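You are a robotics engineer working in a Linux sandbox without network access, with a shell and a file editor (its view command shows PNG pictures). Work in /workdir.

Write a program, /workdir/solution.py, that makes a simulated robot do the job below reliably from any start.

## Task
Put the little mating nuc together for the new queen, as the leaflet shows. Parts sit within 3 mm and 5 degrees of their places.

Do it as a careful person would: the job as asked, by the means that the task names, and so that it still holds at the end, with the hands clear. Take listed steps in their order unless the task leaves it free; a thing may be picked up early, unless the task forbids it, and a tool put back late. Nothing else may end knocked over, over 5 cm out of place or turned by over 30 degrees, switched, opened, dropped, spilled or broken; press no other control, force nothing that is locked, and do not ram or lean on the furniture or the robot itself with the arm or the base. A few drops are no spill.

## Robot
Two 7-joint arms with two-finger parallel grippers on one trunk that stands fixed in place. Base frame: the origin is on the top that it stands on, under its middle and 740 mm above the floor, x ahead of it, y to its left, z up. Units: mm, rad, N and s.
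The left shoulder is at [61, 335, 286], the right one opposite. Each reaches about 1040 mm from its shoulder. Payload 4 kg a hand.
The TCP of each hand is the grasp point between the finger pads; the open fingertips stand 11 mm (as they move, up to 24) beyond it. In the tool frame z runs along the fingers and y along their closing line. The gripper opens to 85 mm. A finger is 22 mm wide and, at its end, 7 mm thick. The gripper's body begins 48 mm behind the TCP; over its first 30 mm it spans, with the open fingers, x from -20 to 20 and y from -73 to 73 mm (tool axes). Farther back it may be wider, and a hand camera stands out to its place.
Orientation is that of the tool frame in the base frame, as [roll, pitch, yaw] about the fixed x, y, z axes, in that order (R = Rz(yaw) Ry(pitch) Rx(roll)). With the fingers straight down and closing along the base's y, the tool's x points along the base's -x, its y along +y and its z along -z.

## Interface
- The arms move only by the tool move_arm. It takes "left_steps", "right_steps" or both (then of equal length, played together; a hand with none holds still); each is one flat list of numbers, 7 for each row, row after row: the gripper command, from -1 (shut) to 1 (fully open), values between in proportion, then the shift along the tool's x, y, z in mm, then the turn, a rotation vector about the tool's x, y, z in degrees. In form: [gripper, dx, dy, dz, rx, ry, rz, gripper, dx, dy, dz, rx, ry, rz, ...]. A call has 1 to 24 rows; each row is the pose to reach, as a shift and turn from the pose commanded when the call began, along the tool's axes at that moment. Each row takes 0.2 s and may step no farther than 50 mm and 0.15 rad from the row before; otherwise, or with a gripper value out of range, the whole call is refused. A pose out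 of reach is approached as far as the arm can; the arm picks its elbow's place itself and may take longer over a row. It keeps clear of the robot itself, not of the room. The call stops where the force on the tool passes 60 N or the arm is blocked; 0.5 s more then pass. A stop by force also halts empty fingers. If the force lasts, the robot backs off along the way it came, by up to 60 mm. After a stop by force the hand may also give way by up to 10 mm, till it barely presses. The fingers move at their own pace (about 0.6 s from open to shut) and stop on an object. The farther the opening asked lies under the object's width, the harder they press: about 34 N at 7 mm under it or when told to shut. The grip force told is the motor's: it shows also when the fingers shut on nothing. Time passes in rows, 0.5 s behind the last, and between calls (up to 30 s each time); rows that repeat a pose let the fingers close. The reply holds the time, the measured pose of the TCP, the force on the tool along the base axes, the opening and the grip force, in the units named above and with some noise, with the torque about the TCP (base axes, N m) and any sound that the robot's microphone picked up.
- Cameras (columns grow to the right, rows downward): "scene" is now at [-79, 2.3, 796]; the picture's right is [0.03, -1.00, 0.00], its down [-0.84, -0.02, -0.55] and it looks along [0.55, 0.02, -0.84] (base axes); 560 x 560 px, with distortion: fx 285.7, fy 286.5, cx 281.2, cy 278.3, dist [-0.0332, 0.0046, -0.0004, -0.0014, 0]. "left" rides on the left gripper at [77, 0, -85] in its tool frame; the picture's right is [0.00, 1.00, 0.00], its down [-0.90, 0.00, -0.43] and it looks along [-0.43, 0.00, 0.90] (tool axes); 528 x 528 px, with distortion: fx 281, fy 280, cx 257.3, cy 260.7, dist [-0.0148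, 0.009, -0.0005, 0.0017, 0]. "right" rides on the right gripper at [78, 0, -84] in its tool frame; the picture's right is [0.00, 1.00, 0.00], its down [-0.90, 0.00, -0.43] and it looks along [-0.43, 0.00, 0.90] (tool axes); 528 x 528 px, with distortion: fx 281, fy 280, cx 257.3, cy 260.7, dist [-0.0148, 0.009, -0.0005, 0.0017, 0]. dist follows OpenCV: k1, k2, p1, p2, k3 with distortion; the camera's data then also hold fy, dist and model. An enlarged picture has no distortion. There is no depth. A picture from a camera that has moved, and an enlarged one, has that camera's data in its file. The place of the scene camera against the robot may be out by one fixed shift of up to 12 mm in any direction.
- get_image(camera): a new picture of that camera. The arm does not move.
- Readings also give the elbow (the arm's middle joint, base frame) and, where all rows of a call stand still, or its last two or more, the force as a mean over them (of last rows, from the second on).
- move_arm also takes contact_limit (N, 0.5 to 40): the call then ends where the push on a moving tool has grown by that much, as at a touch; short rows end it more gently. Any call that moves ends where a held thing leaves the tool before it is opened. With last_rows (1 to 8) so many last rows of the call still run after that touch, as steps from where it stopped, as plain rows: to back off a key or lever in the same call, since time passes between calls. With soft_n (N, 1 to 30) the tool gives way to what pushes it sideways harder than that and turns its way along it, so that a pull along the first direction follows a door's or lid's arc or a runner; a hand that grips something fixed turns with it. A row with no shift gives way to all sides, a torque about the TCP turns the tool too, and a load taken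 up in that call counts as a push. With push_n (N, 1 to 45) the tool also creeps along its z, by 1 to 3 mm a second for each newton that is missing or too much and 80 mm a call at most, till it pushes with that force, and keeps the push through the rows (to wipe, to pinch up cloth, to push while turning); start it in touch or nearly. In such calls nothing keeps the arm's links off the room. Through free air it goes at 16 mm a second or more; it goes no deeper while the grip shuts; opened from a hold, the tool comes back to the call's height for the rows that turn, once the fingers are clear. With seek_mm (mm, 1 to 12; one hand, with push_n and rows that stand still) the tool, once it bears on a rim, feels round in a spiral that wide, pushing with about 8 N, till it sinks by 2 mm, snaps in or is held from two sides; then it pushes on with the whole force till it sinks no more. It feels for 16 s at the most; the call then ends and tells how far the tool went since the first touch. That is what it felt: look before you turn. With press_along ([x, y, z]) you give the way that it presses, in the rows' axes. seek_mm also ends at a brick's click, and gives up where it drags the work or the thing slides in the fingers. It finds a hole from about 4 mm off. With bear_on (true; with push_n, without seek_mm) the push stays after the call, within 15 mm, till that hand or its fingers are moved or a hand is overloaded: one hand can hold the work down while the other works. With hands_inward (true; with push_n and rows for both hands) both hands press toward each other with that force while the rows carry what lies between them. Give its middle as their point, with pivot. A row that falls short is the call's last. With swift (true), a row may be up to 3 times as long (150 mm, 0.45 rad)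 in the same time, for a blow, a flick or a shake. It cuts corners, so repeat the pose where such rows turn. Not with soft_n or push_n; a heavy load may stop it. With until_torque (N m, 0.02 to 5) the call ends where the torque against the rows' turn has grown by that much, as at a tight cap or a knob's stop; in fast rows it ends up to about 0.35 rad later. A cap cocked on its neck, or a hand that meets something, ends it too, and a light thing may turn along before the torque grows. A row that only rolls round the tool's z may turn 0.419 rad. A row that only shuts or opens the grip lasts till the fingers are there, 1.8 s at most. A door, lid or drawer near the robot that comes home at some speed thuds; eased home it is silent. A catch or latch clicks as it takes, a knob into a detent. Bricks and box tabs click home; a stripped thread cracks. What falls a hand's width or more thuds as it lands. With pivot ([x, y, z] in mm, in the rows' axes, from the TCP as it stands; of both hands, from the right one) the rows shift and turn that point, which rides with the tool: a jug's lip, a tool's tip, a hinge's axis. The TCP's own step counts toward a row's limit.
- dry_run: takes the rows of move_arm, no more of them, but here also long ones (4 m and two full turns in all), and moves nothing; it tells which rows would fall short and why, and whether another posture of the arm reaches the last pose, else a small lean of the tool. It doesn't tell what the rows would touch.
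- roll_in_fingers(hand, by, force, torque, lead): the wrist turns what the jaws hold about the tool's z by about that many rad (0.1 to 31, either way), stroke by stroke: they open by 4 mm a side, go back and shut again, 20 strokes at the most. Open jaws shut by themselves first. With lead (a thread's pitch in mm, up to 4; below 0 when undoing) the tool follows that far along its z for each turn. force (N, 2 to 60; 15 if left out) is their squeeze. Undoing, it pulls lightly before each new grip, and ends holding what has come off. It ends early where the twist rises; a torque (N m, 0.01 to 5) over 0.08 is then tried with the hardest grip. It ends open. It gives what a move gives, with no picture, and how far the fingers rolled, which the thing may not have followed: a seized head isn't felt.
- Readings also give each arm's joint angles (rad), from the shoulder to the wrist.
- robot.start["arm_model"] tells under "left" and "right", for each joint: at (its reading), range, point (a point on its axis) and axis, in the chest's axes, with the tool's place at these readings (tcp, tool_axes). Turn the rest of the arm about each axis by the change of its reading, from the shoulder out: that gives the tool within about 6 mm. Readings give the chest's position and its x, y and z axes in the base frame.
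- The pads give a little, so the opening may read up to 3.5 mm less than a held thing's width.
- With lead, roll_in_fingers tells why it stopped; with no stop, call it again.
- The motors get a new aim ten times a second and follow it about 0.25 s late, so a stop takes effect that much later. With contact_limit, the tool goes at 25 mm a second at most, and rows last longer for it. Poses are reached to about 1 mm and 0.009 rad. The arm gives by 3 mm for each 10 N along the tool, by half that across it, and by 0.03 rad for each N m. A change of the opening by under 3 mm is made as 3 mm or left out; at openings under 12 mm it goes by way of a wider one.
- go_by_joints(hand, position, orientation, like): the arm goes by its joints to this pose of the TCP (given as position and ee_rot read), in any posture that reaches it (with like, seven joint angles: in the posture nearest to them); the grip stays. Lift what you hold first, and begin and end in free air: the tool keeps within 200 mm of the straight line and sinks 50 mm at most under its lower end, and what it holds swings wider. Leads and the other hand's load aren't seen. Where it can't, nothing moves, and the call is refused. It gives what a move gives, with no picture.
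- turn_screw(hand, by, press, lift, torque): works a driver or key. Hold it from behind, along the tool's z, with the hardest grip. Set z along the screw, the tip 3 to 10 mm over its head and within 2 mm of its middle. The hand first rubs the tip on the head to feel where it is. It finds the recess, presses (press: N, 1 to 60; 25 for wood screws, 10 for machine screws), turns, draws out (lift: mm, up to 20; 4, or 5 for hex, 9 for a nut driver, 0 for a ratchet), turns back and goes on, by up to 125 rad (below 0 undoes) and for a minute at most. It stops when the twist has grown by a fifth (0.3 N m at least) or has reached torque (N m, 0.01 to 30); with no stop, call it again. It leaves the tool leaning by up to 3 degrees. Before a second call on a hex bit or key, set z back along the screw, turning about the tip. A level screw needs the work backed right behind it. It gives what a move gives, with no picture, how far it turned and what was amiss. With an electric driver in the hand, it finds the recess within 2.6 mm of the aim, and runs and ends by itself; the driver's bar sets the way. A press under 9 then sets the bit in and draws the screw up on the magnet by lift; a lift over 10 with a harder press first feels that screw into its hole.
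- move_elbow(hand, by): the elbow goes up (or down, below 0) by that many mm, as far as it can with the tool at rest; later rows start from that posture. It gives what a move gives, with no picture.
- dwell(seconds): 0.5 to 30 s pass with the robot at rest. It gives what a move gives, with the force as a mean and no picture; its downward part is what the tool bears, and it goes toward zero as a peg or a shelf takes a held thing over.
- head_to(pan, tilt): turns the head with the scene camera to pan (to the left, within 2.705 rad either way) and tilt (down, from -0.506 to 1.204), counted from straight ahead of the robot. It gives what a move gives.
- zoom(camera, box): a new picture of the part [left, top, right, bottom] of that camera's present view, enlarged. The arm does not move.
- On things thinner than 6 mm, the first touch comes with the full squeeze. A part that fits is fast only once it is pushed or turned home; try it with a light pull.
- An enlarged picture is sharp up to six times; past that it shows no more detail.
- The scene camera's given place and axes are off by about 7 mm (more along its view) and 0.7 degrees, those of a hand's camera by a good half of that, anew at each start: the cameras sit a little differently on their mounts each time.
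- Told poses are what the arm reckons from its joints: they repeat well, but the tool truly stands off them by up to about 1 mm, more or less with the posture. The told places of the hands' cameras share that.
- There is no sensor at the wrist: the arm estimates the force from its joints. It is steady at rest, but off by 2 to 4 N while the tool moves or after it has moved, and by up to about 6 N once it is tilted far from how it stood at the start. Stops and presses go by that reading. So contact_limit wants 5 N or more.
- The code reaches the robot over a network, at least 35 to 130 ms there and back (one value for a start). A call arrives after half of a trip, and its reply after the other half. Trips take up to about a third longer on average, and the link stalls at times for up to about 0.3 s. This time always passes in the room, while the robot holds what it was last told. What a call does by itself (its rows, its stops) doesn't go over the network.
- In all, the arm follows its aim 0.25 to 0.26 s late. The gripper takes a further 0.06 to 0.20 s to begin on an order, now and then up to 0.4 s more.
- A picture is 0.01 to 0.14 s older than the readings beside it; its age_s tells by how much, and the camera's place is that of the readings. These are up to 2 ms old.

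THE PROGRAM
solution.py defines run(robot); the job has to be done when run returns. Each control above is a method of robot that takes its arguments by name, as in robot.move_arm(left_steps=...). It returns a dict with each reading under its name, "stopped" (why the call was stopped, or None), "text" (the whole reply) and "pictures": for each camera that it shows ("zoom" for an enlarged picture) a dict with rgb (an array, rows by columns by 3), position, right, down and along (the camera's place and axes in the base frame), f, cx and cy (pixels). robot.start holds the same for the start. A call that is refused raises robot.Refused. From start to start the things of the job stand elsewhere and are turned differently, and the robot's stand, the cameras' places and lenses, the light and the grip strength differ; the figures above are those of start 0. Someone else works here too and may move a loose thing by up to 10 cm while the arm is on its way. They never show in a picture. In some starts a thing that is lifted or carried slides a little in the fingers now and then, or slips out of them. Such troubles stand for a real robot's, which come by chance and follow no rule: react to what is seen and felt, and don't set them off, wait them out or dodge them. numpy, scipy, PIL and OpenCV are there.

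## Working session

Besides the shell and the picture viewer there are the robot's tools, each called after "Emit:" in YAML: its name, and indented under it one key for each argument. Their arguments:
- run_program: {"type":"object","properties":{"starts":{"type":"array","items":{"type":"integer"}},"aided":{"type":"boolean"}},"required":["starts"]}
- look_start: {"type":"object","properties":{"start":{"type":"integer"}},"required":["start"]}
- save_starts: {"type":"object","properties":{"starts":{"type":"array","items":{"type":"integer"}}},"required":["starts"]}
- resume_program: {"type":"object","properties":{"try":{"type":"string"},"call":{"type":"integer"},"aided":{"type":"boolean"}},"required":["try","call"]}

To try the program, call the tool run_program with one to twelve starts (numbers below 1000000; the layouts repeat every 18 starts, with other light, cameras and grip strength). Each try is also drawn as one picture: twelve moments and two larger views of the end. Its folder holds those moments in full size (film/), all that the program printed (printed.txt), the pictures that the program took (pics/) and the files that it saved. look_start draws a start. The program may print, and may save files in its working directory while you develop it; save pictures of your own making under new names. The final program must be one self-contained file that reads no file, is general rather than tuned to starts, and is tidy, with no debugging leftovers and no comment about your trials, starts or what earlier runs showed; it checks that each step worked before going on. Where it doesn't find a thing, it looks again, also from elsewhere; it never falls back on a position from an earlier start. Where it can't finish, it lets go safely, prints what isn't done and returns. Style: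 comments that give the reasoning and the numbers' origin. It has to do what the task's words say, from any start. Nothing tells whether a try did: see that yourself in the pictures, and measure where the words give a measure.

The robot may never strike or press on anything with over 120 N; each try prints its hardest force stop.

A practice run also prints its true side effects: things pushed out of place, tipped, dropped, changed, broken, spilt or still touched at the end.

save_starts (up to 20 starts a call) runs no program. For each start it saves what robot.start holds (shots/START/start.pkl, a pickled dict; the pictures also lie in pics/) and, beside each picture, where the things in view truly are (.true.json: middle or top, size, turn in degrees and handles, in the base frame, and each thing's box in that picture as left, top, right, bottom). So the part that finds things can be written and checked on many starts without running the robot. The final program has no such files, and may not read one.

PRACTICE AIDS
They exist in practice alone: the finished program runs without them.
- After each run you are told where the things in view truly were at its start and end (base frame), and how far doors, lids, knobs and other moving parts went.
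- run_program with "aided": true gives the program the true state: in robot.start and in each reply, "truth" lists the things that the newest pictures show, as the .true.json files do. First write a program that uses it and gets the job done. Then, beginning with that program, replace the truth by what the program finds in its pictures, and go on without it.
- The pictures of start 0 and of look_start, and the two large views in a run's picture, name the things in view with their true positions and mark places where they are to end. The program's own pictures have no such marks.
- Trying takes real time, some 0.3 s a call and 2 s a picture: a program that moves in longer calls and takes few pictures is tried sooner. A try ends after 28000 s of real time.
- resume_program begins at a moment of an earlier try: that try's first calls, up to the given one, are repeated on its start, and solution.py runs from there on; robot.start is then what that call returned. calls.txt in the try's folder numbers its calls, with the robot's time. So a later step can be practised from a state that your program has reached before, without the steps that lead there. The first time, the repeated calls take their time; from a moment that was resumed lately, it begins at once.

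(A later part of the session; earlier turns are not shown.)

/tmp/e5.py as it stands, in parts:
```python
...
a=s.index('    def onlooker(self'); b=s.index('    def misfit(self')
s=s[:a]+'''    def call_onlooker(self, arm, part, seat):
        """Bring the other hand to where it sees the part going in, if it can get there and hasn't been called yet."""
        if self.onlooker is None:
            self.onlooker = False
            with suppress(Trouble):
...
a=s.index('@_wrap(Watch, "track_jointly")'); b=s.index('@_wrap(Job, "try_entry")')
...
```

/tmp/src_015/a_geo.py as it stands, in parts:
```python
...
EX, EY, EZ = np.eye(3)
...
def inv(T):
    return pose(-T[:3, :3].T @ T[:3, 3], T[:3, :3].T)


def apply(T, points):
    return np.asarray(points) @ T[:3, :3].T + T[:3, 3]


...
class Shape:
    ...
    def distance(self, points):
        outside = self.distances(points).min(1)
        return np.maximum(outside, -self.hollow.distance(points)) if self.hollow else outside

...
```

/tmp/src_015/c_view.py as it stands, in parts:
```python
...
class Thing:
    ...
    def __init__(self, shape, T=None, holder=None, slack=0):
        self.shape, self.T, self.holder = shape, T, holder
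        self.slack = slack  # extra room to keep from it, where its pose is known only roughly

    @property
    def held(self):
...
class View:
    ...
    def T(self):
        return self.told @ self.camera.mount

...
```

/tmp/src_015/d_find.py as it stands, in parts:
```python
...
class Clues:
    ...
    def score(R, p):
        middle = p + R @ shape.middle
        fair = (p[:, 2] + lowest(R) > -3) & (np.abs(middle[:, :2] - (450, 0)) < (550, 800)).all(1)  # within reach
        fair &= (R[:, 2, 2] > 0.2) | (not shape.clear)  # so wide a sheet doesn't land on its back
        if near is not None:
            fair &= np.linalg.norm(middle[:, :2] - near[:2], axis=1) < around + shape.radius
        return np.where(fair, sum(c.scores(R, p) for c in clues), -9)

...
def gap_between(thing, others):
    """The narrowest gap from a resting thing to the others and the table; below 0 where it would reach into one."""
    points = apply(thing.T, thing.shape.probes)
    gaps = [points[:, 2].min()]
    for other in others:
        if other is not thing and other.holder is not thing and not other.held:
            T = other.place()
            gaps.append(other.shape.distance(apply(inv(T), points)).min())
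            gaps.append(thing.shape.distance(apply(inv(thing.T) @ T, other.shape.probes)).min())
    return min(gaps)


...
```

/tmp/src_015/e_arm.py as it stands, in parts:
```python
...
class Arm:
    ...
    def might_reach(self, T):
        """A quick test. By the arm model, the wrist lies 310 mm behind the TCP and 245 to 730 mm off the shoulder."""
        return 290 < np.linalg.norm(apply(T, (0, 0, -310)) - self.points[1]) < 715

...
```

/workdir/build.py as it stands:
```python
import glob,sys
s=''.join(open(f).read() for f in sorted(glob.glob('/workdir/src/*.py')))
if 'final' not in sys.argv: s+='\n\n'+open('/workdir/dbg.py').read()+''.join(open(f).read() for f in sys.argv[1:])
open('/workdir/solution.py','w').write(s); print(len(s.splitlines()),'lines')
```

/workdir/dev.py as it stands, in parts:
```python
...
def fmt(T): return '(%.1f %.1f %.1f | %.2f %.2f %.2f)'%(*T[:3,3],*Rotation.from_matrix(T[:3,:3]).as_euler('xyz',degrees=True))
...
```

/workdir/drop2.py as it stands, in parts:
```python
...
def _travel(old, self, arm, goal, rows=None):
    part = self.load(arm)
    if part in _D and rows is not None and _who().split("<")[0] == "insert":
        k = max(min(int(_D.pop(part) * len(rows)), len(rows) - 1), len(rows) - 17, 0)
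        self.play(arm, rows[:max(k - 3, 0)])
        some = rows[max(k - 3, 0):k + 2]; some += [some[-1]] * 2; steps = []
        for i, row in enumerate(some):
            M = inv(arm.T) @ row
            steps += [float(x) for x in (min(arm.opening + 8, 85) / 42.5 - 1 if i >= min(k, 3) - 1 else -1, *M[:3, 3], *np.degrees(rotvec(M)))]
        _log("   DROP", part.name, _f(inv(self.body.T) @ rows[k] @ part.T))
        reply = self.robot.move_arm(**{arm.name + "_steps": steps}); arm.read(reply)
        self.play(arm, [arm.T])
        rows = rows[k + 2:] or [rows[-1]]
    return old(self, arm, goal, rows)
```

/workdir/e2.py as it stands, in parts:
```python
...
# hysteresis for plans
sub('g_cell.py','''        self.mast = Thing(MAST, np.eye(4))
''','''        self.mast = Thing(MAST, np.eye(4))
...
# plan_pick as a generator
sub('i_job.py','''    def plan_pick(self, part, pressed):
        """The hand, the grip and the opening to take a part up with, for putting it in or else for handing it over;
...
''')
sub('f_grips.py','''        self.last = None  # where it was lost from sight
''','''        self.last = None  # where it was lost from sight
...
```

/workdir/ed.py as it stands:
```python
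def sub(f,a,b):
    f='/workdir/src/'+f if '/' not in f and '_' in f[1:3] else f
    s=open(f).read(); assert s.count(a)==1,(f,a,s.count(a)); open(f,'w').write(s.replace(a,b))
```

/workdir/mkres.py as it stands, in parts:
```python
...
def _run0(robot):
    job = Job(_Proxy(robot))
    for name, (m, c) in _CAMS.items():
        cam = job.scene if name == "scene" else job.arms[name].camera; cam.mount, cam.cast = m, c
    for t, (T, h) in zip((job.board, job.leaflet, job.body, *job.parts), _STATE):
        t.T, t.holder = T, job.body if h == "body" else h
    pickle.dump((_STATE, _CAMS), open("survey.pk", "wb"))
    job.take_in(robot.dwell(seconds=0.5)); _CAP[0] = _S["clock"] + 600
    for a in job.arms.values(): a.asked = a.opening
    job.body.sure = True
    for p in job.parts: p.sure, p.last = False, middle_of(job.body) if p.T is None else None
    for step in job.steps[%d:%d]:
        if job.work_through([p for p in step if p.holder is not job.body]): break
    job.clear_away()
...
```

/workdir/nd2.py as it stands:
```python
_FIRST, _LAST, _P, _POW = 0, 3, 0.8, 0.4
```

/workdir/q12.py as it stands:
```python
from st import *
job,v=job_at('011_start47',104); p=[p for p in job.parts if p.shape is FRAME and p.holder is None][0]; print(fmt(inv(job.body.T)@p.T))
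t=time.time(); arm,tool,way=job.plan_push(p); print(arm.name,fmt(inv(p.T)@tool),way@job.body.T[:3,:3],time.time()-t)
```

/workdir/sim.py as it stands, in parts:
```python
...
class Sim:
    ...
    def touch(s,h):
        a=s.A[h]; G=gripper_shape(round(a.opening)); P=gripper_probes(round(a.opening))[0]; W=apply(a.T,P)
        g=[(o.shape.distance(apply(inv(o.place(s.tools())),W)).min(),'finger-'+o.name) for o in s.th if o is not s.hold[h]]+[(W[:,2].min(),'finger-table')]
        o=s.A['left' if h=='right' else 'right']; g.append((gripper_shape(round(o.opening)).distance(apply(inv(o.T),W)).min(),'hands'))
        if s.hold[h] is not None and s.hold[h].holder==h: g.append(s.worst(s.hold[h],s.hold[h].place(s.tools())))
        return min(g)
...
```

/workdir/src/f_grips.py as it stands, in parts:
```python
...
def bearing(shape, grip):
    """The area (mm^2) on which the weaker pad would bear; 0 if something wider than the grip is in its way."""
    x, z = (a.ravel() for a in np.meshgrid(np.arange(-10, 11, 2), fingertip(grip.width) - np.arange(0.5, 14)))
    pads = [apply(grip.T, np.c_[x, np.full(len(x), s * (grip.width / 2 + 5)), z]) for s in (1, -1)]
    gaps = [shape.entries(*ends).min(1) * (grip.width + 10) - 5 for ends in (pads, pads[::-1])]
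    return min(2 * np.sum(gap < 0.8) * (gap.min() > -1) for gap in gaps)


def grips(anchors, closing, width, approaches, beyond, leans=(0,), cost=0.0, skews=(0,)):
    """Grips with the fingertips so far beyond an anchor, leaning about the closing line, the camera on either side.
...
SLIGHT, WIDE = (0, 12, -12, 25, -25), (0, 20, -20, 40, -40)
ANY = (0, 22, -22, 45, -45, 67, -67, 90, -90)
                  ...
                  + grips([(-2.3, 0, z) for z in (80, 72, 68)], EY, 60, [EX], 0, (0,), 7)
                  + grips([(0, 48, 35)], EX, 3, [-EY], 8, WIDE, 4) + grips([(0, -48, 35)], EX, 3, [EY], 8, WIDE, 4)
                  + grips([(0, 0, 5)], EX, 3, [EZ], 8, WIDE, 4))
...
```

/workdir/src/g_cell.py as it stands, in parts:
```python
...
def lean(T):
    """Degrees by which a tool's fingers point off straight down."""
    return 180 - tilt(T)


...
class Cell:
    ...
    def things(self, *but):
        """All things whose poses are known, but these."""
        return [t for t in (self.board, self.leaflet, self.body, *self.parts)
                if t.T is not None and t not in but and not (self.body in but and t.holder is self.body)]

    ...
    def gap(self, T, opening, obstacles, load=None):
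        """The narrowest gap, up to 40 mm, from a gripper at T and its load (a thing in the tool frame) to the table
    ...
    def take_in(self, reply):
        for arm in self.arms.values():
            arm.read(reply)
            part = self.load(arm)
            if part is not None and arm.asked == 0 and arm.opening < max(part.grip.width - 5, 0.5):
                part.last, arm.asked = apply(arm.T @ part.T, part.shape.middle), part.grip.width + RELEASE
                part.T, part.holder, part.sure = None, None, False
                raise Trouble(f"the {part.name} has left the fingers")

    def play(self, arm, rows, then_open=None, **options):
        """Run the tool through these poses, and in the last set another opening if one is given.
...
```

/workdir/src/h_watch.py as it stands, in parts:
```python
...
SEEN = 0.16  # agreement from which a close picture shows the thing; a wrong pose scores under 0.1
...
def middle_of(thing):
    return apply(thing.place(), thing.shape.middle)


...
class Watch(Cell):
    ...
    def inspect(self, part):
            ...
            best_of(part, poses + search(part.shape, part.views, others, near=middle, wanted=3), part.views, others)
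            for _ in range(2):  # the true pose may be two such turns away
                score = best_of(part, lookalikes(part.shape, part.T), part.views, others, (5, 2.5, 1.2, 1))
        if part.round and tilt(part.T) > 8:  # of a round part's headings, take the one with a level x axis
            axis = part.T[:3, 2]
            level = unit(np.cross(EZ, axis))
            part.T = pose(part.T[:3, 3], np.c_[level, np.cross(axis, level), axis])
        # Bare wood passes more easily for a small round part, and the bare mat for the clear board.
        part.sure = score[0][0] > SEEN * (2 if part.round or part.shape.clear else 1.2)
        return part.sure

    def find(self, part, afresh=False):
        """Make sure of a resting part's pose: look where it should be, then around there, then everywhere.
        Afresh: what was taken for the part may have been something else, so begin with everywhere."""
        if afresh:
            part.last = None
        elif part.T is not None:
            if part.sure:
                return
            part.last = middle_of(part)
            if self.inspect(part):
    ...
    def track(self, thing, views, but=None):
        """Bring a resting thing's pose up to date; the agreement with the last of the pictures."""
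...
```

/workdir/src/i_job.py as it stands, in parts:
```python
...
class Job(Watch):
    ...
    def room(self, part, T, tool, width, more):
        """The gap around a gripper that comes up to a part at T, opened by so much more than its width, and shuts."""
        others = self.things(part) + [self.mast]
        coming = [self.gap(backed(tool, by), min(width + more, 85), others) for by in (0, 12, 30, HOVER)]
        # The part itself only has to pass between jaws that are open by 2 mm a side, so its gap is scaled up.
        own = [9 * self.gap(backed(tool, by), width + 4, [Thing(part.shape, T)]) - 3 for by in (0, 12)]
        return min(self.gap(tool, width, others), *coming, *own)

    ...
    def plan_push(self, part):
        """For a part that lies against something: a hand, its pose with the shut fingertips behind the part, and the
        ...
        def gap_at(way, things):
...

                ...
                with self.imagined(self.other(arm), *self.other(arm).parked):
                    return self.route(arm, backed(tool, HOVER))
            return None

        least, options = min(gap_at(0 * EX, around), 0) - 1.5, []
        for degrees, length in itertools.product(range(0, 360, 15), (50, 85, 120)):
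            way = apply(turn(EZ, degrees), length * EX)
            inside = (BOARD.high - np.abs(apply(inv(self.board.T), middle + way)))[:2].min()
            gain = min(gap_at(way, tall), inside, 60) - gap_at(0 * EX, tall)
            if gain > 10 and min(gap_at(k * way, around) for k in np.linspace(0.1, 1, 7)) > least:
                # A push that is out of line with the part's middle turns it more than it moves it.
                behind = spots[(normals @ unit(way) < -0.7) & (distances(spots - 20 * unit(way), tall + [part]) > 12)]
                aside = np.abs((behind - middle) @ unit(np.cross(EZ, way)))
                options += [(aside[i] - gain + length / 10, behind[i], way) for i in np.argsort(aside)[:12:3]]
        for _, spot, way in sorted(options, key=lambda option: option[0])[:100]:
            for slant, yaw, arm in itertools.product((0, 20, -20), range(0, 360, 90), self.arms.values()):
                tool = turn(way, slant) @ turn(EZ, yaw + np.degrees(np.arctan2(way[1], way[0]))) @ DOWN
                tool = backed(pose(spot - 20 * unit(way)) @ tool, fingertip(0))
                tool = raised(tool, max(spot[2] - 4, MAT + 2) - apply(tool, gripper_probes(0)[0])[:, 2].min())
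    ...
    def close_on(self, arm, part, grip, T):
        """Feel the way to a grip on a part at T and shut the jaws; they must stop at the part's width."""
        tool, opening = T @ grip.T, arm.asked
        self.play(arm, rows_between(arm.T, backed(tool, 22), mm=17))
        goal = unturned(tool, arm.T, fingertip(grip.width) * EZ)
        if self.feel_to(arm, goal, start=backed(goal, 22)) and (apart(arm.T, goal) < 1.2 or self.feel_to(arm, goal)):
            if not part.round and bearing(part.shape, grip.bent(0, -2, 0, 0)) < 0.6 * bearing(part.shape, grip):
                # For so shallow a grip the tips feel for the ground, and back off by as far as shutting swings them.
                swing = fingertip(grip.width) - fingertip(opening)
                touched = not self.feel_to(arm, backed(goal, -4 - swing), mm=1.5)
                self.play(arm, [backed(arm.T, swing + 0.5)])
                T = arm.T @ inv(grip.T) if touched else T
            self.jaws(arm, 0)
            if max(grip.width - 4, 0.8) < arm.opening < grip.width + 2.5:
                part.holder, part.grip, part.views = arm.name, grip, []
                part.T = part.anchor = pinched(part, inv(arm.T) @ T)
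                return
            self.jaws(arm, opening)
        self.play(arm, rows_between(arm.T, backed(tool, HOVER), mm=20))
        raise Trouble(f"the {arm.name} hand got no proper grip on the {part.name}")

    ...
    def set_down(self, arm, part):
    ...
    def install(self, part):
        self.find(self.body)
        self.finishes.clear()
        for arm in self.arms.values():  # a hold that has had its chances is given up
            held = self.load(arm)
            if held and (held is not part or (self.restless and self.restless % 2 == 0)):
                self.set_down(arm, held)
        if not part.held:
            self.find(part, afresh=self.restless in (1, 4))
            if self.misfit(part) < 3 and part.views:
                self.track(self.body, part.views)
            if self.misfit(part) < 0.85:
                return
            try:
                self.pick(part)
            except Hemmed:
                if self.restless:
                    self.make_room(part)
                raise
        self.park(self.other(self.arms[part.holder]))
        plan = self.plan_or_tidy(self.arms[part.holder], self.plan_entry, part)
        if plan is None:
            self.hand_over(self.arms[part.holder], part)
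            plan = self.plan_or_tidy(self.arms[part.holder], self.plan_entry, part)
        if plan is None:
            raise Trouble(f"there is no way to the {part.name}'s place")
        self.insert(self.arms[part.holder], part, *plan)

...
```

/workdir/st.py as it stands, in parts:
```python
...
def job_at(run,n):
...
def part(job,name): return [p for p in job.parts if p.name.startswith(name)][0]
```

```bash
cd /workdir && export OMP_NUM_THREADS=1 OPENBLAS_NUM_THREADS=1; cat > /tmp/e1.py <<'EOF'
from ed import sub
sub('c_view.py','''        self.slack = slack  # extra room to keep from it, where its pose is known only roughly
''','''        self.slack = slack  # extra room to keep from it, where its pose is known only roughly
        self.fallen = False  # has it dropped to where it lies? Then it may have shoved other things
''')
sub('g_cell.py','''part.T, part.holder, part.sure = None, None, False
''','''part.T, part.holder, part.sure, part.fallen = None, None, False, True
''')
sub('d_find.py','''            gaps.append(other.shape.distance(apply(inv(T), points)).min())
            gaps.append(thing.shape.distance(apply(inv(thing.T) @ T, other.shape.probes)).min())
''','''            gap = min(other.shape.distance(apply(inv(T), points)).min(),
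                      thing.shape.distance(apply(inv(thing.T) @ T, other.shape.probes)).min())
            shoved = thing.fallen and other.holder is None and other.shape.radius < 100
            gaps.append(max(gap, 0) if shoved else gap)
''')
sub('h_watch.py','''        part.sure = score[0][0] > SEEN * (2 if part.round or part.shape.clear else 1.2)
        return part.sure
''','''        part.sure = score[0][0] > SEEN * (2 if part.round or part.shape.clear else 1.2)
        if part.sure and part.fallen:
            for other in self.neighbours(part):
                self.track(other, part.views)
                other.sure = False
        return part.sure

    def neighbours(self, part):
        """The loose parts that this one may touch."""
        return [other for other in self.parts if other is not part and other.T is not None and other.holder is None
                and np.linalg.norm(middle_of(other) - middle_of(part)) < other.shape.radius + part.shape.radius]
''')
sub('i_job.py','''part.holder, part.grip, part.views = arm.name, grip, []
''','''part.holder, part.grip, part.views, part.fallen = arm.name, grip, [], False
''')
sub('i_job.py','''                self.set_down(arm, held)
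        if not part.held:
''','''                self.set_down(arm, held)
        for other in self.parts:  # one that fell as it was laid aside has to be known before a hand comes near it
            if other.fallen and other.T is None and other is not part:
                with suppress(Trouble):
                    self.find(other)
        if not part.held:
''')
sub('../drop2.py','''        self.play(arm, rows[:max(k - 3, 0)])''','''        k > 3 and self.play(arm, rows[:k - 3])''')
EOF
PYTHONPATH=/workdir python /tmp/e1.py; python build.py; python lg.py 019_start75 1-4 40; python lg.py 019_start66 1-4 40
```

```text
2356 lines

queen excluder v11r v12r
 best queen excluder spot 0.55 0.50 0.42 0.28 0.25 0.11 0.00 (479.9 -101.9 80.7|179.2 37.6 157.3) v13r v14r
 best queen excluder inspect 0.38 0.10 0.06 0.05 (479.6 -102.1 81.5|-179.6 37.3 158.6)
 best queen excluder inspect 0.39 0.38 0.20 0.20 (479.6 -102.0 81.2|179.7 -37.4 -21.7)
 best queen excluder inspect 0.40 0.38 0.20 0.20 (479.6 -102.0 81.2|179.7 -37.4 -21.7)
== no plan 0.2s
== no plan 32.0s
!!!! Hemmed('there is no way to take the queen excluder and put it in')

queen excluder v15r v16r v17r v18l v19l v20l v21s
 best queen excluder spot 0.48 0.46 0.45 0.45 0.24 0.12 0.00 (480.3 -102.0 81.1|-179.5 -37.4 -22.3) v22r v23r
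 best queen excluder inspect 0.41 0.15 0.04 0.04 (479.7 -101.8 81.0|-179.9 -37.5 -22.0)
 best queen excluder inspect 0.41 0.40 0.21 0.21 (479.8 -101.8 81.0|-179.9 -37.5 -22.0)
 best queen excluder inspect 0.41 0.40 0.21 0.21 (479.8 -101.8 81.0|-179.9 -37.5 -22.0)
== no plan 0.2s
== no plan 31.8s
!!!! Hemmed('there is no way to take the queen excluder and put it in')

queen excluder v24r v25r
 best queen excluder inspect 0.45 0.08 0.07 0.04 (479.8 -102.4 80.9|-179.9 -37.5 -22.0)
 best queen excluder inspect 0.45 0.44 0.22 0.22 (479.8 -102.4 80.9|-179.9 -37.5 -22.0)
 best queen excluder inspect 0.45 0.44 0.22 0.22 (479.8 -102.4 80.9|-179.9 -37.5 -22.0)
== no plan 0.2s
== no plan 36.9s
!!!! Hemmed('there is no way to take the queen excluder and put it in')

queen excluder v26r v27r
 best queen excluder inspect 0.42 0.41 0.14 0.11 (479.7 -102.1 80.2|-179.8 -37.7 -22.1)
 best queen excluder inspect 0.42 0.41 0.22 0.22 (479.7 -102.1 80.2|-179.8 -37.7 -22.1)
 best queen excluder inspect 0.42 0.41 0.22 0.22 (479.7 -102.1 80.2|-179.8 -37.7 -22.1)
== no plan 0.2s
== no plan 35.8s
!!!! Hemmed('there is no way to take the queen excluder and put it in')


queen excluder v11r v12r
 best queen excluder spot 0.46 0.45 0.44 0.25 0.19 0.06 0.00 (442.7 -67.0 44.0|178.4 70.1 12.1) v13r v14r
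 best queen excluder inspect 0.22 0.14 0.13 0.13 (398.7 -43.0 36.3|86.8 57.8 11.7)
 best queen excluder inspect 0.23 0.22 0.21 0.20 (420.3 -125.7 39.5|-94.8 57.6 10.6)
 best queen excluder inspect 0.22 0.20 0.20 0.20 (420.3 -125.8 39.3|-94.9 57.6 10.5)
== no plan 0.2s
== no plan 7.7s
!!!! Hemmed('there is no way to take the queen excluder and put it in')

queen excluder v15r v16r v17l v18l v19l v20l v21s
 best queen excluder spot 0.49 0.49 0.48 0.48 0.26 0.21 0.00 (442.2 -66.5 43.4|179.0 -70.6 -165.0) v22r v23r
 best queen excluder inspect 0.13 0.13 0.13 0.13 (442.2 -67.1 43.8|-179.7 -70.2 -166.5)
 best queen excluder inspect 0.13 0.13 0.13 0.13 (364.3 -86.3 15.2|0.3 -70.4 -166.5)
 best queen excluder inspect 0.13 0.13 0.13 0.13 (364.3 -86.3 15.2|0.3 -70.4 -166.5) v24r v25r
 best queen excluder inspect 0.19 0.12 0.12 0.05 (362.5 -88.3 17.6|57.1 -81.4 141.1)
 best queen excluder inspect 0.12 0.12 0.12 0.11 (363.2 -89.0 18.5|44.9 -79.8 153.4)
 best queen excluder inspect 0.12 0.11 0.11 0.11 (442.2 -62.0 32.3|-156.5 -75.7 174.4)
!!!! Trouble('the queen excluder is nowhere to be seen')

queen excluder v26r v27r v28l v29l v30l v31l v32s
 best queen excluder spot 0.54 0.53 0.51 0.50 0.27 0.26 0.00 (442.2 -67.4 43.7|179.7 -70.3 -165.8) v33r v34r
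 best queen excluder inspect 0.19 0.13 0.13 0.12 (399.1 -24.6 34.4|-93.6 -72.6 -161.8)
 best queen excluder inspect 0.25 0.23 0.19 0.19 (419.4 -107.2 36.0|-102.6 71.0 1.0)
 best queen excluder inspect 0.24 0.24 0.24 0.21 (419.5 -107.2 36.0|-102.6 71.1 1.0)
== no plan 0.2s
== no plan 11.3s
!!!! Hemmed('there is no way to take the queen excluder and put it in')

queen excluder v35r v36r
 best queen excluder inspect 0.23 0.21 0.18 0.06 (420.0 -107.5 35.9|-100.7 73.5 2.7)
 best queen excluder inspect 0.24 0.23 0.23 0.22 (419.6 -107.6 36.6|-103.3 72.2 0.1)
 best queen excluder inspect 0.24 0.23 0.23 0.22 (419.4 -107.7 36.6|-103.6 71.7 -0.1)
== no plan 0.1s
== no plan 9.7s
!!!! Hemmed('there is no way to take the queen excluder and put it in')
Traceback (most recent call last):
  File "/tmp/e1.py", line 42, in <module>
    sub('../drop2.py','''        self.play(arm, rows[:max(k - 3, 0)])''','''        k > 3 and self.play(arm, rows[:k - 3])''')
    ~~~^^^^^^^^^^^^^^^^^^^^^^^^^^^^^^^^^^^^^^^^^^^^^^^^^^^^^^^^^^^^^^^^^^^^^^^^^^^^^^^^^^^^^^^^^^^^^^^^^^^^^^^^^^^^^^^^^^^^^^^
  File "/workdir/ed.py", line 3, in sub
    s=open(f).read(); assert s.count(a)==1,(f,a,s.count(a)); open(f,'w').write(s.replace(a,b))
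      ~~~~^^^
FileNotFoundError: [Errno 2] No such file or directory: '../drop2.py'
```

```bash
cd /workdir && export OMP_NUM_THREADS=1 OPENBLAS_NUM_THREADS=1; sed -i 's/        self.play(arm, rows\[:max(k - 3, 0)\])/        k > 3 and self.play(arm, rows[:k - 3])/' drop2.py; cat > q18.py <<'EOF'
from st import *
import warnings; warnings.filterwarnings('ignore')
job,v=job_at('019_start75',14); p=part(job,'queen')
for s in (1,-1):
 for z in (20,35,50,65):
  for ln in (45,55,65,-45,-55,-65):
    for g in grips([(0,s*50,z)],EX,3,[-s*EY],5,(ln,),7,(0,)):
        tool=p.T@g.T
        if lean(tool)<58:
            r=job.room(p,p.T,tool,3,8)
            print(s,z,ln,'lean %.0f room %.1f'%(lean(tool),r),'bear',bearing(p.shape,g),[bool(a.might_reach(tool)) for a in job.arms.values()],[ '%.0f'%job.gap(tool,11,[t]) for t in job.things(p)])
EOF
python q18.py
```

```text
1 20 -45 lean 56 room -27.7 bear 182 [True, False] ['40', '-2', '-3', '33', '40', '40', '40', '40', '40', '40', '40', '40', '40']
1 20 -45 lean 56 room -34.0 bear 182 [True, False] ['37', '-32', '-3', '23', '40', '40', '40', '40', '40', '40', '40', '40', '40']
1 20 -55 lean 49 room -3.5 bear 186 [True, False] ['40', '21', '-3', '39', '40', '40', '40', '40', '40', '40', '40', '40', '40']
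1 20 -55 lean 49 room -33.1 bear 186 [True, False] ['40', '-21', '-3', '39', '40', '40', '40', '40', '40', '40', '40', '40', '40']
1 20 -65 lean 44 room -3.5 bear 188 [True, False] ['40', '40', '-3', '39', '40', '40', '40', '40', '40', '40', '40', '40', '40']
1 20 -65 lean 44 room -8.3 bear 188 [True, False] ['40', '3', '-3', '39', '40', '40', '40', '40', '40', '40', '40', '40', '40']
1 35 -45 lean 56 room -30.0 bear 182 [True, False] ['29', '-4', '-2', '24', '37', '37', '37', '37', '37', '37', '37', '37', '37']
1 35 -45 lean 56 room -34.1 bear 182 [True, False] ['25', '-34', '-2', '14', '34', '34', '34', '34', '34', '34', '34', '34', '34']
1 35 -55 lean 49 room -2.3 bear 186 [True, False] ['29', '19', '-2', '30', '38', '38', '38', '38', '38', '38', '38', '38', '38']
1 35 -55 lean 49 room -33.5 bear 186 [True, False] ['29', '-23', '-2', '28', '38', '38', '38', '38', '38', '38', '38', '38', '38']
1 35 -65 lean 44 room -3.2 bear 188 [True, False] ['30', '39', '-3', '31', '38', '39', '39', '39', '39', '39', '39', '39', '39']
1 35 -65 lean 44 room -10.6 bear 188 [True, False] ['30', '1', '-3', '31', '38', '39', '39', '39', '39', '39', '39', '39', '39']
1 50 -45 lean 56 room -32.3 bear 182 [True, False] ['17', '-6', '2', '15', '25', '25', '25', '25', '25', '25', '25', '25', '25']
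1 50 -45 lean 56 room -33.9 bear 182 [True, False] ['13', '-33', '2', '5', '22', '22', '22', '22', '22', '22', '22', '22', '22']
1 50 -55 lean 49 room -4.7 bear 186 [True, False] ['17', '17', '-5', '21', '26', '26', '26', '26', '26', '26', '26', '26', '26']
1 50 -55 lean 49 room -34.1 bear 186 [True, False] ['17', '-25', '-3', '19', '26', '26', '26', '26', '26', '26', '26', '26', '26']
1 50 -65 lean 44 room -6.8 bear 188 [True, False] ['18', '27', '-7', '22', '27', '27', '27', '27', '27', '27', '27', '27', '27']
1 50 -65 lean 44 room -12.9 bear 188 [True, False] ['18', '-1', '-10', '22', '27', '27', '27', '27', '27', '27', '27', '27', '27']
1 65 -45 lean 56 room -33.6 bear 182 [True, False] ['5', '-9', '1', '5', '13', '13', '13', '13', '13', '13', '13', '13', '13']
1 65 -45 lean 56 room -34.0 bear 182 [True, False] ['1', '-33', '5', '1', '10', '10', '10', '10', '10', '10', '10', '10', '10']
1 65 -55 lean 49 room -4.8 bear 186 [True, False] ['5', '14', '-5', '11', '14', '14', '14', '14', '14', '14', '14', '14', '14']
1 65 -55 lean 49 room -33.3 bear 186 [True, False] ['5', '-28', '-3', '10', '14', '14', '14', '14', '14', '14', '14', '14', '14']
1 65 -65 lean 44 room -7.1 bear 188 [True, False] ['6', '15', '-7', '13', '15', '15', '15', '15', '15', '15', '15', '15', '15']
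1 65 -65 lean 44 room -15.1 bear 188 [True, False] ['6', '-4', '-11', '13', '15', '15', '15', '15', '15', '15', '15', '15', '15']
-1 20 45 lean 56 room -6.0 bear 182 [True, True] ['27', '40', '-4', '40', '40', '40', '40', '-6', '15', '40', '40', '37', '40']
-1 20 45 lean 56 room -5.0 bear 182 [True, True] ['32', '40', '-3', '40', '40', '40', '40', '-4', '27', '40', '40', '37', '40']
-1 20 55 lean 50 room -4.4 bear 186 [True, True] ['35', '40', '-4', '40', '40', '40', '40', '-1', '33', '40', '40', '40', '40']
-1 20 55 lean 50 room -4.4 bear 186 [True, True] ['37', '40', '-4', '40', '40', '40', '40', '1', '39', '40', '40', '40', '40']
-1 20 65 lean 44 room -4.4 bear 188 [True, True] ['40', '40', '-4', '40', '40', '40', '40', '4', '40', '40', '40', '40', '40']
-1 20 65 lean 44 room -4.4 bear 188 [True, True] ['40', '40', '-4', '40', '40', '40', '40', '14', '40', '40', '40', '40', '40']
-1 35 45 lean 56 room -8.4 bear 182 [True, True] ['21', '32', '-4', '32', '32', '32', '32', '-8', '9', '32', '32', '32', '32']
-1 35 45 lean 56 room -7.9 bear 182 [True, True] ['21', '37', '-4', '37', '37', '37', '37', '-8', '15', '37', '37', '37', '37']
-1 35 55 lean 50 room -7.4 bear 186 [True, True] ['28', '38', '-7', '38', '38', '38', '38', '-5', '21', '38', '38', '38', '38']
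-1 35 55 lean 50 room -4.7 bear 186 [True, True] ['28', '38', '-4', '38', '38', '38', '38', '-5', '26', '38', '38', '38', '38']
-1 35 65 lean 44 room -7.2 bear 188 [True, True] ['30', '38', '-7', '38', '38', '38', '38', '-6', '36', '38', '38', '38', '38']
-1 35 65 lean 44 room -7.2 bear 188 [True, True] ['30', '38', '-7', '38', '38', '38', '38', '2', '35', '38', '38', '38', '38']
-1 50 45 lean 56 room -11.3 bear 182 [True, True] ['10', '20', '-10', '20', '20', '20', '20', '-11', '2', '20', '20', '20', '20']
-1 50 45 lean 56 room -11.3 bear 182 [True, True] ['10', '25', '-10', '25', '25', '25', '25', '-11', '3', '25', '25', '25', '25']
-1 50 55 lean 50 room -8.0 bear 186 [True, True] ['17', '26', '-8', '26', '26', '26', '26', '-8', '10', '26', '26', '26', '26']
-1 50 55 lean 50 room -8.2 bear 186 [True, True] ['17', '26', '-8', '26', '26', '26', '26', '-6', '14', '26', '26', '26', '26']
-1 50 65 lean 44 room -11.5 bear 188 [True, True] ['18', '27', '-11', '27', '27', '27', '27', '-5', '24', '27', '27', '27', '27']
-1 50 65 lean 44 room -11.5 bear 188 [True, True] ['18', '27', '-11', '27', '27', '27', '27', '-6', '24', '27', '27', '27', '27']
-1 65 45 lean 56 room -20.0 bear 182 [True, True] ['3', '8', '-10', '8', '8', '8', '8', '-16', '-8', '8', '8', '8', '8']
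-1 65 45 lean 56 room -20.0 bear 182 [True, True] ['3', '13', '-11', '13', '13', '13', '13', '-16', '-9', '13', '13', '13', '13']
-1 65 55 lean 50 room -11.5 bear 186 [True, True] ['5', '14', '-8', '14', '14', '14', '14', '-9', '-0', '14', '14', '14', '14']
-1 65 55 lean 50 room -9.3 bear 186 [True, True] ['5', '14', '-9', '14', '14', '14', '14', '-9', '3', '14', '14', '14', '14']
-1 65 65 lean 44 room -11.5 bear 188 [True, True] ['6', '15', '-11', '15', '15', '15', '15', '-7', '12', '15', '15', '15', '15']
-1 65 65 lean 44 room -11.5 bear 188 [True, True] ['6', '15', '-11', '15', '15', '15', '15', '-5', '15', '15', '15', '15', '15']
```

```bash
cd /workdir && export OMP_NUM_THREADS=1 OPENBLAS_NUM_THREADS=1; cat > /tmp/e1.py <<'EOF'
from ed import sub
sub('i_job.py','''            gain = min(gap_at(way, tall), inside, 60) - gap_at(0 * EX, tall)
            if gain > 10 and min(gap_at(k * way, around) for k in np.linspace(0.1, 1, 7)) > least:
''','''            gain = min(gap_at(way, tall), inside, 60)  # even without any, a push may bring down a part that leans
            if inside > 20 and min(gap_at(k * way, around) for k in np.linspace(0.1, 1, 7)) > least:
''')
EOF
PYTHONPATH=/workdir python /tmp/e1.py; python build.py; python q12.py; cat > q19.py <<'EOF'
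from st import *
job,v=job_at(sys.argv[1],int(sys.argv[2])); p=part(job,sys.argv[3]); print(fmt(inv(job.body.T)@p.T))
t=time.time(); r=job.plan_push(p)
if r: arm,tool,way=r; print(arm.name,fmt(inv(job.body.T)@tool),way@job.body.T[:3,:3],time.time()-t)
else: print('none',time.time()-t)
EOF
python q19.py 019_start75 14 queen; python q19.py 019_start72 14 queen
```

```text
2356 lines
(-17.1 -165.3 5.2 | -50.63 87.19 29.59)
left (-18.6 -82.1 79.7 | 64.72 -52.87 123.87) [-45.9  -19.82  -0.07] 3.8153746128082275
(-108.6 12.5 71.8 | 179.70 -37.35 -179.10)
right (-131.5 86.2 71.3 | 159.98 -0.02 82.54) [ -6.49 -49.58  -0.02] 4.147514820098877
(-31.0 -36.0 14.1 | 1.04 -86.86 -92.97)
none 2.5783374309539795
```

```bash
cd /workdir && export OMP_NUM_THREADS=1 OPENBLAS_NUM_THREADS=1; cat > /tmp/e1.py <<'EOF'
from ed import sub
sub('f_grips.py','''grips([(0, 48, 35)], EX, 3, [-EY], 8, WIDE, 4) + grips([(0, -48, 35)], EX, 3, [EY], 8, WIDE, 4)''','''grips([(0, 48, 35)], EX, 3, [-EY], 8, ANY, 4) + grips([(0, -48, 35)], EX, 3, [EY], 8, ANY, 4)''')
EOF
PYTHONPATH=/workdir python /tmp/e1.py; sed -i 's/for p in job.parts: p.sure, p.last = False, middle_of(job.body) if p.T is None else None/for p in job.parts: p.sure, p.fallen, p.last = False, p.T is None, middle_of(job.body) if p.T is None else None/' mkres.py; python mkres.py 019_start66 11 0 1; python build.py res.py
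```

```text
resume at call 38
2377 lines
```

Emit:
resume_program:
  try: "019_start66"
  call: 38

```text
start 66: the program ran to its end; ended at 210 s after 52 calls; force stops 0; side effects: none; picture: runs/021_start66/film.png
truly, at the start (base frame, mm): nuc body middle [423.0, 66.0, 63.0], turned -178.0 degrees; queen excluder middle [551.0, -243.0, 52.0], turned 91.0 degrees; fondant feeder middle [387.0, -212.0, 46.0], turned -113.0 degrees; comb frame middle [547.0, -69.0, 48.0], turned 91.0 degrees; comb frame middle [549.0, -127.0, 48.0], turned 91.0 degrees; comb frame middle [550.0, -185.0, 48.0], turned 91.0 degrees; entrance slide middle [438.0, -96.0, 12.0], turned 153.0 degrees; vent slide middle [432.0, 194.0, 12.0], turned -82.0 degrees; crown board middle [551.0, 381.0, 28.0], turned 91.0 degrees; cell plug middle [564.0, 171.0, 26.0], turned -74.0 degrees; feed hole cork middle [586.0, 224.0, 33.0], turned 91.0 degrees; nuc roof middle [385.0, 377.0, 36.0], turned 91.0 degrees; nuc board middle [469.0, 104.0, 16.0], turned 91.0 degrees; nuc leaflet middle [169.0, 58.0, 133.0], turned 91.0 degrees
truly, at the end (base frame, mm): nuc body middle [423.0, 66.0, 63.0], turned -178.0 degrees; queen excluder middle [397.0, 61.0, 64.0], turned 2.0 degrees; fondant feeder middle [387.0, -212.0, 46.0], turned -113.0 degrees; comb frame middle [548.0, -70.0, 48.0], turned 91.0 degrees; comb frame middle [549.0, -128.0, 48.0], turned 91.0 degrees; comb frame middle [550.0, -185.0, 48.0], turned 91.0 degrees; entrance slide middle [439.0, -101.0, 12.0], turned 133.0 degrees; vent slide middle [432.0, 194.0, 12.0], turned -82.0 degrees; crown board middle [551.0, 381.0, 28.0], turned 91.0 degrees; cell plug middle [564.0, 171.0, 26.0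], turned -74.0 degrees; feed hole cork middle [586.0, 224.0, 33.0], turned 91.0 degrees; nuc roof middle [385.0, 377.0, 36.0], turned 91.0 degrees; red t-shirt middle [182.0, 566.0, 32.0], its own corners (two of the hem, then the upper outer ends) [[261.0, 570.0, 1.0], [189.0, 562.0, 1.0], [133.0, 664.0, 1.0], [237.0, 489.0, 1.0]], the middle of its top edge [98.0, 588.0, 5.0], 20% lying open
The queen excluder is in.
```

```bash
cd /workdir && export OMP_NUM_THREADS=1 OPENBLAS_NUM_THREADS=1; python mkres.py 019_start75 11 0 1; python build.py res.py
```

```text
resume at call 40
2377 lines
```

Emit:
resume_program:
  try: "019_start75"
  call: 40

```text
start 75: the program ran to its end; ended at 392 s after 88 calls; force stops 0; side effects: none; picture: runs/022_start75/film.png
truly, at the start (base frame, mm): nuc body middle [386.0, -45.0, 63.0], turned 157.0 degrees; queen excluder middle [699.0, -218.0, 52.0], turned 135.0 degrees; fondant feeder middle [517.0, -254.0, 46.0], turned -25.0 degrees; comb frame middle [576.0, -95.0, 48.0], turned 135.0 degrees; comb frame middle [617.0, -136.0, 48.0], turned 135.0 degrees; comb frame middle [658.0, -177.0, 48.0], turned 135.0 degrees; entrance slide middle [579.0, 22.0, 13.0], turned 84.0 degrees; vent slide middle [503.0, 51.0, 46.0], turned 135.0 degrees; crown board middle [267.0, 232.0, 28.0], turned 135.0 degrees; cell plug middle [449.0, 96.0, 28.0], turned 135.0 degrees; feed hole cork middle [401.0, 144.0, 33.0], turned 135.0 degrees; nuc roof middle [150.0, 115.0, 36.0], turned 135.0 degrees; nuc board middle [400.0, -25.0, 16.0], turned 135.0 degrees; nuc leaflet middle [197.0, -225.0, 133.0], turned 135.0 degrees
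truly, at the end (base frame, mm): nuc body middle [385.0, -45.0, 63.0], turned 157.0 degrees; queen excluder middle [359.0, -38.0, 64.0], turned 157.0 degrees; fondant feeder middle [517.0, -261.0, 46.0], turned -25.0 degrees; comb frame middle [576.0, -95.0, 48.0], turned 135.0 degrees; comb frame middle [617.0, -136.0, 48.0], turned 135.0 degrees; comb frame middle [658.0, -177.0, 48.0], turned 135.0 degrees; entrance slide middle [579.0, 22.0, 13.0], turned 84.0 degrees; vent slide middle [503.0, 51.0, 46.0], turned 135.0 degrees; crown board middle [267.0, 232.0, 28.0], turned 135.0 degrees; cell plug middle [449.0, 96.0, 28.0], turned 135.0 degrees; feed hole cork middle [401.0, 144.0, 33.0], turned 135.0 degrees; nuc roof middle [150.0, 115.0, 36.0], turned 135.0 degrees; nuc leaflet middle [197.0, -225.0, 133.0], turned 135.0 degrees
Trying again: there is no way to take the queen excluder and put it in
Trying again: there is no way to take the queen excluder and put it in
Trying again: there is no way to take the queen excluder and put it in
The queen excluder is in.
```

```bash
cd /workdir && export OMP_NUM_THREADS=1 OPENBLAS_NUM_THREADS=1; rm -rf /tmp/src_022; cp -r src /tmp/src_022; echo '_FIRST, _LAST, _P, _POW = 3, 7, 0.5, 0.5; _CAP[0] = 1500' > nd2.py; python build.py drop2.py nd2.py; awk 'length>120' src/*.py
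```

```text
2381 lines
```

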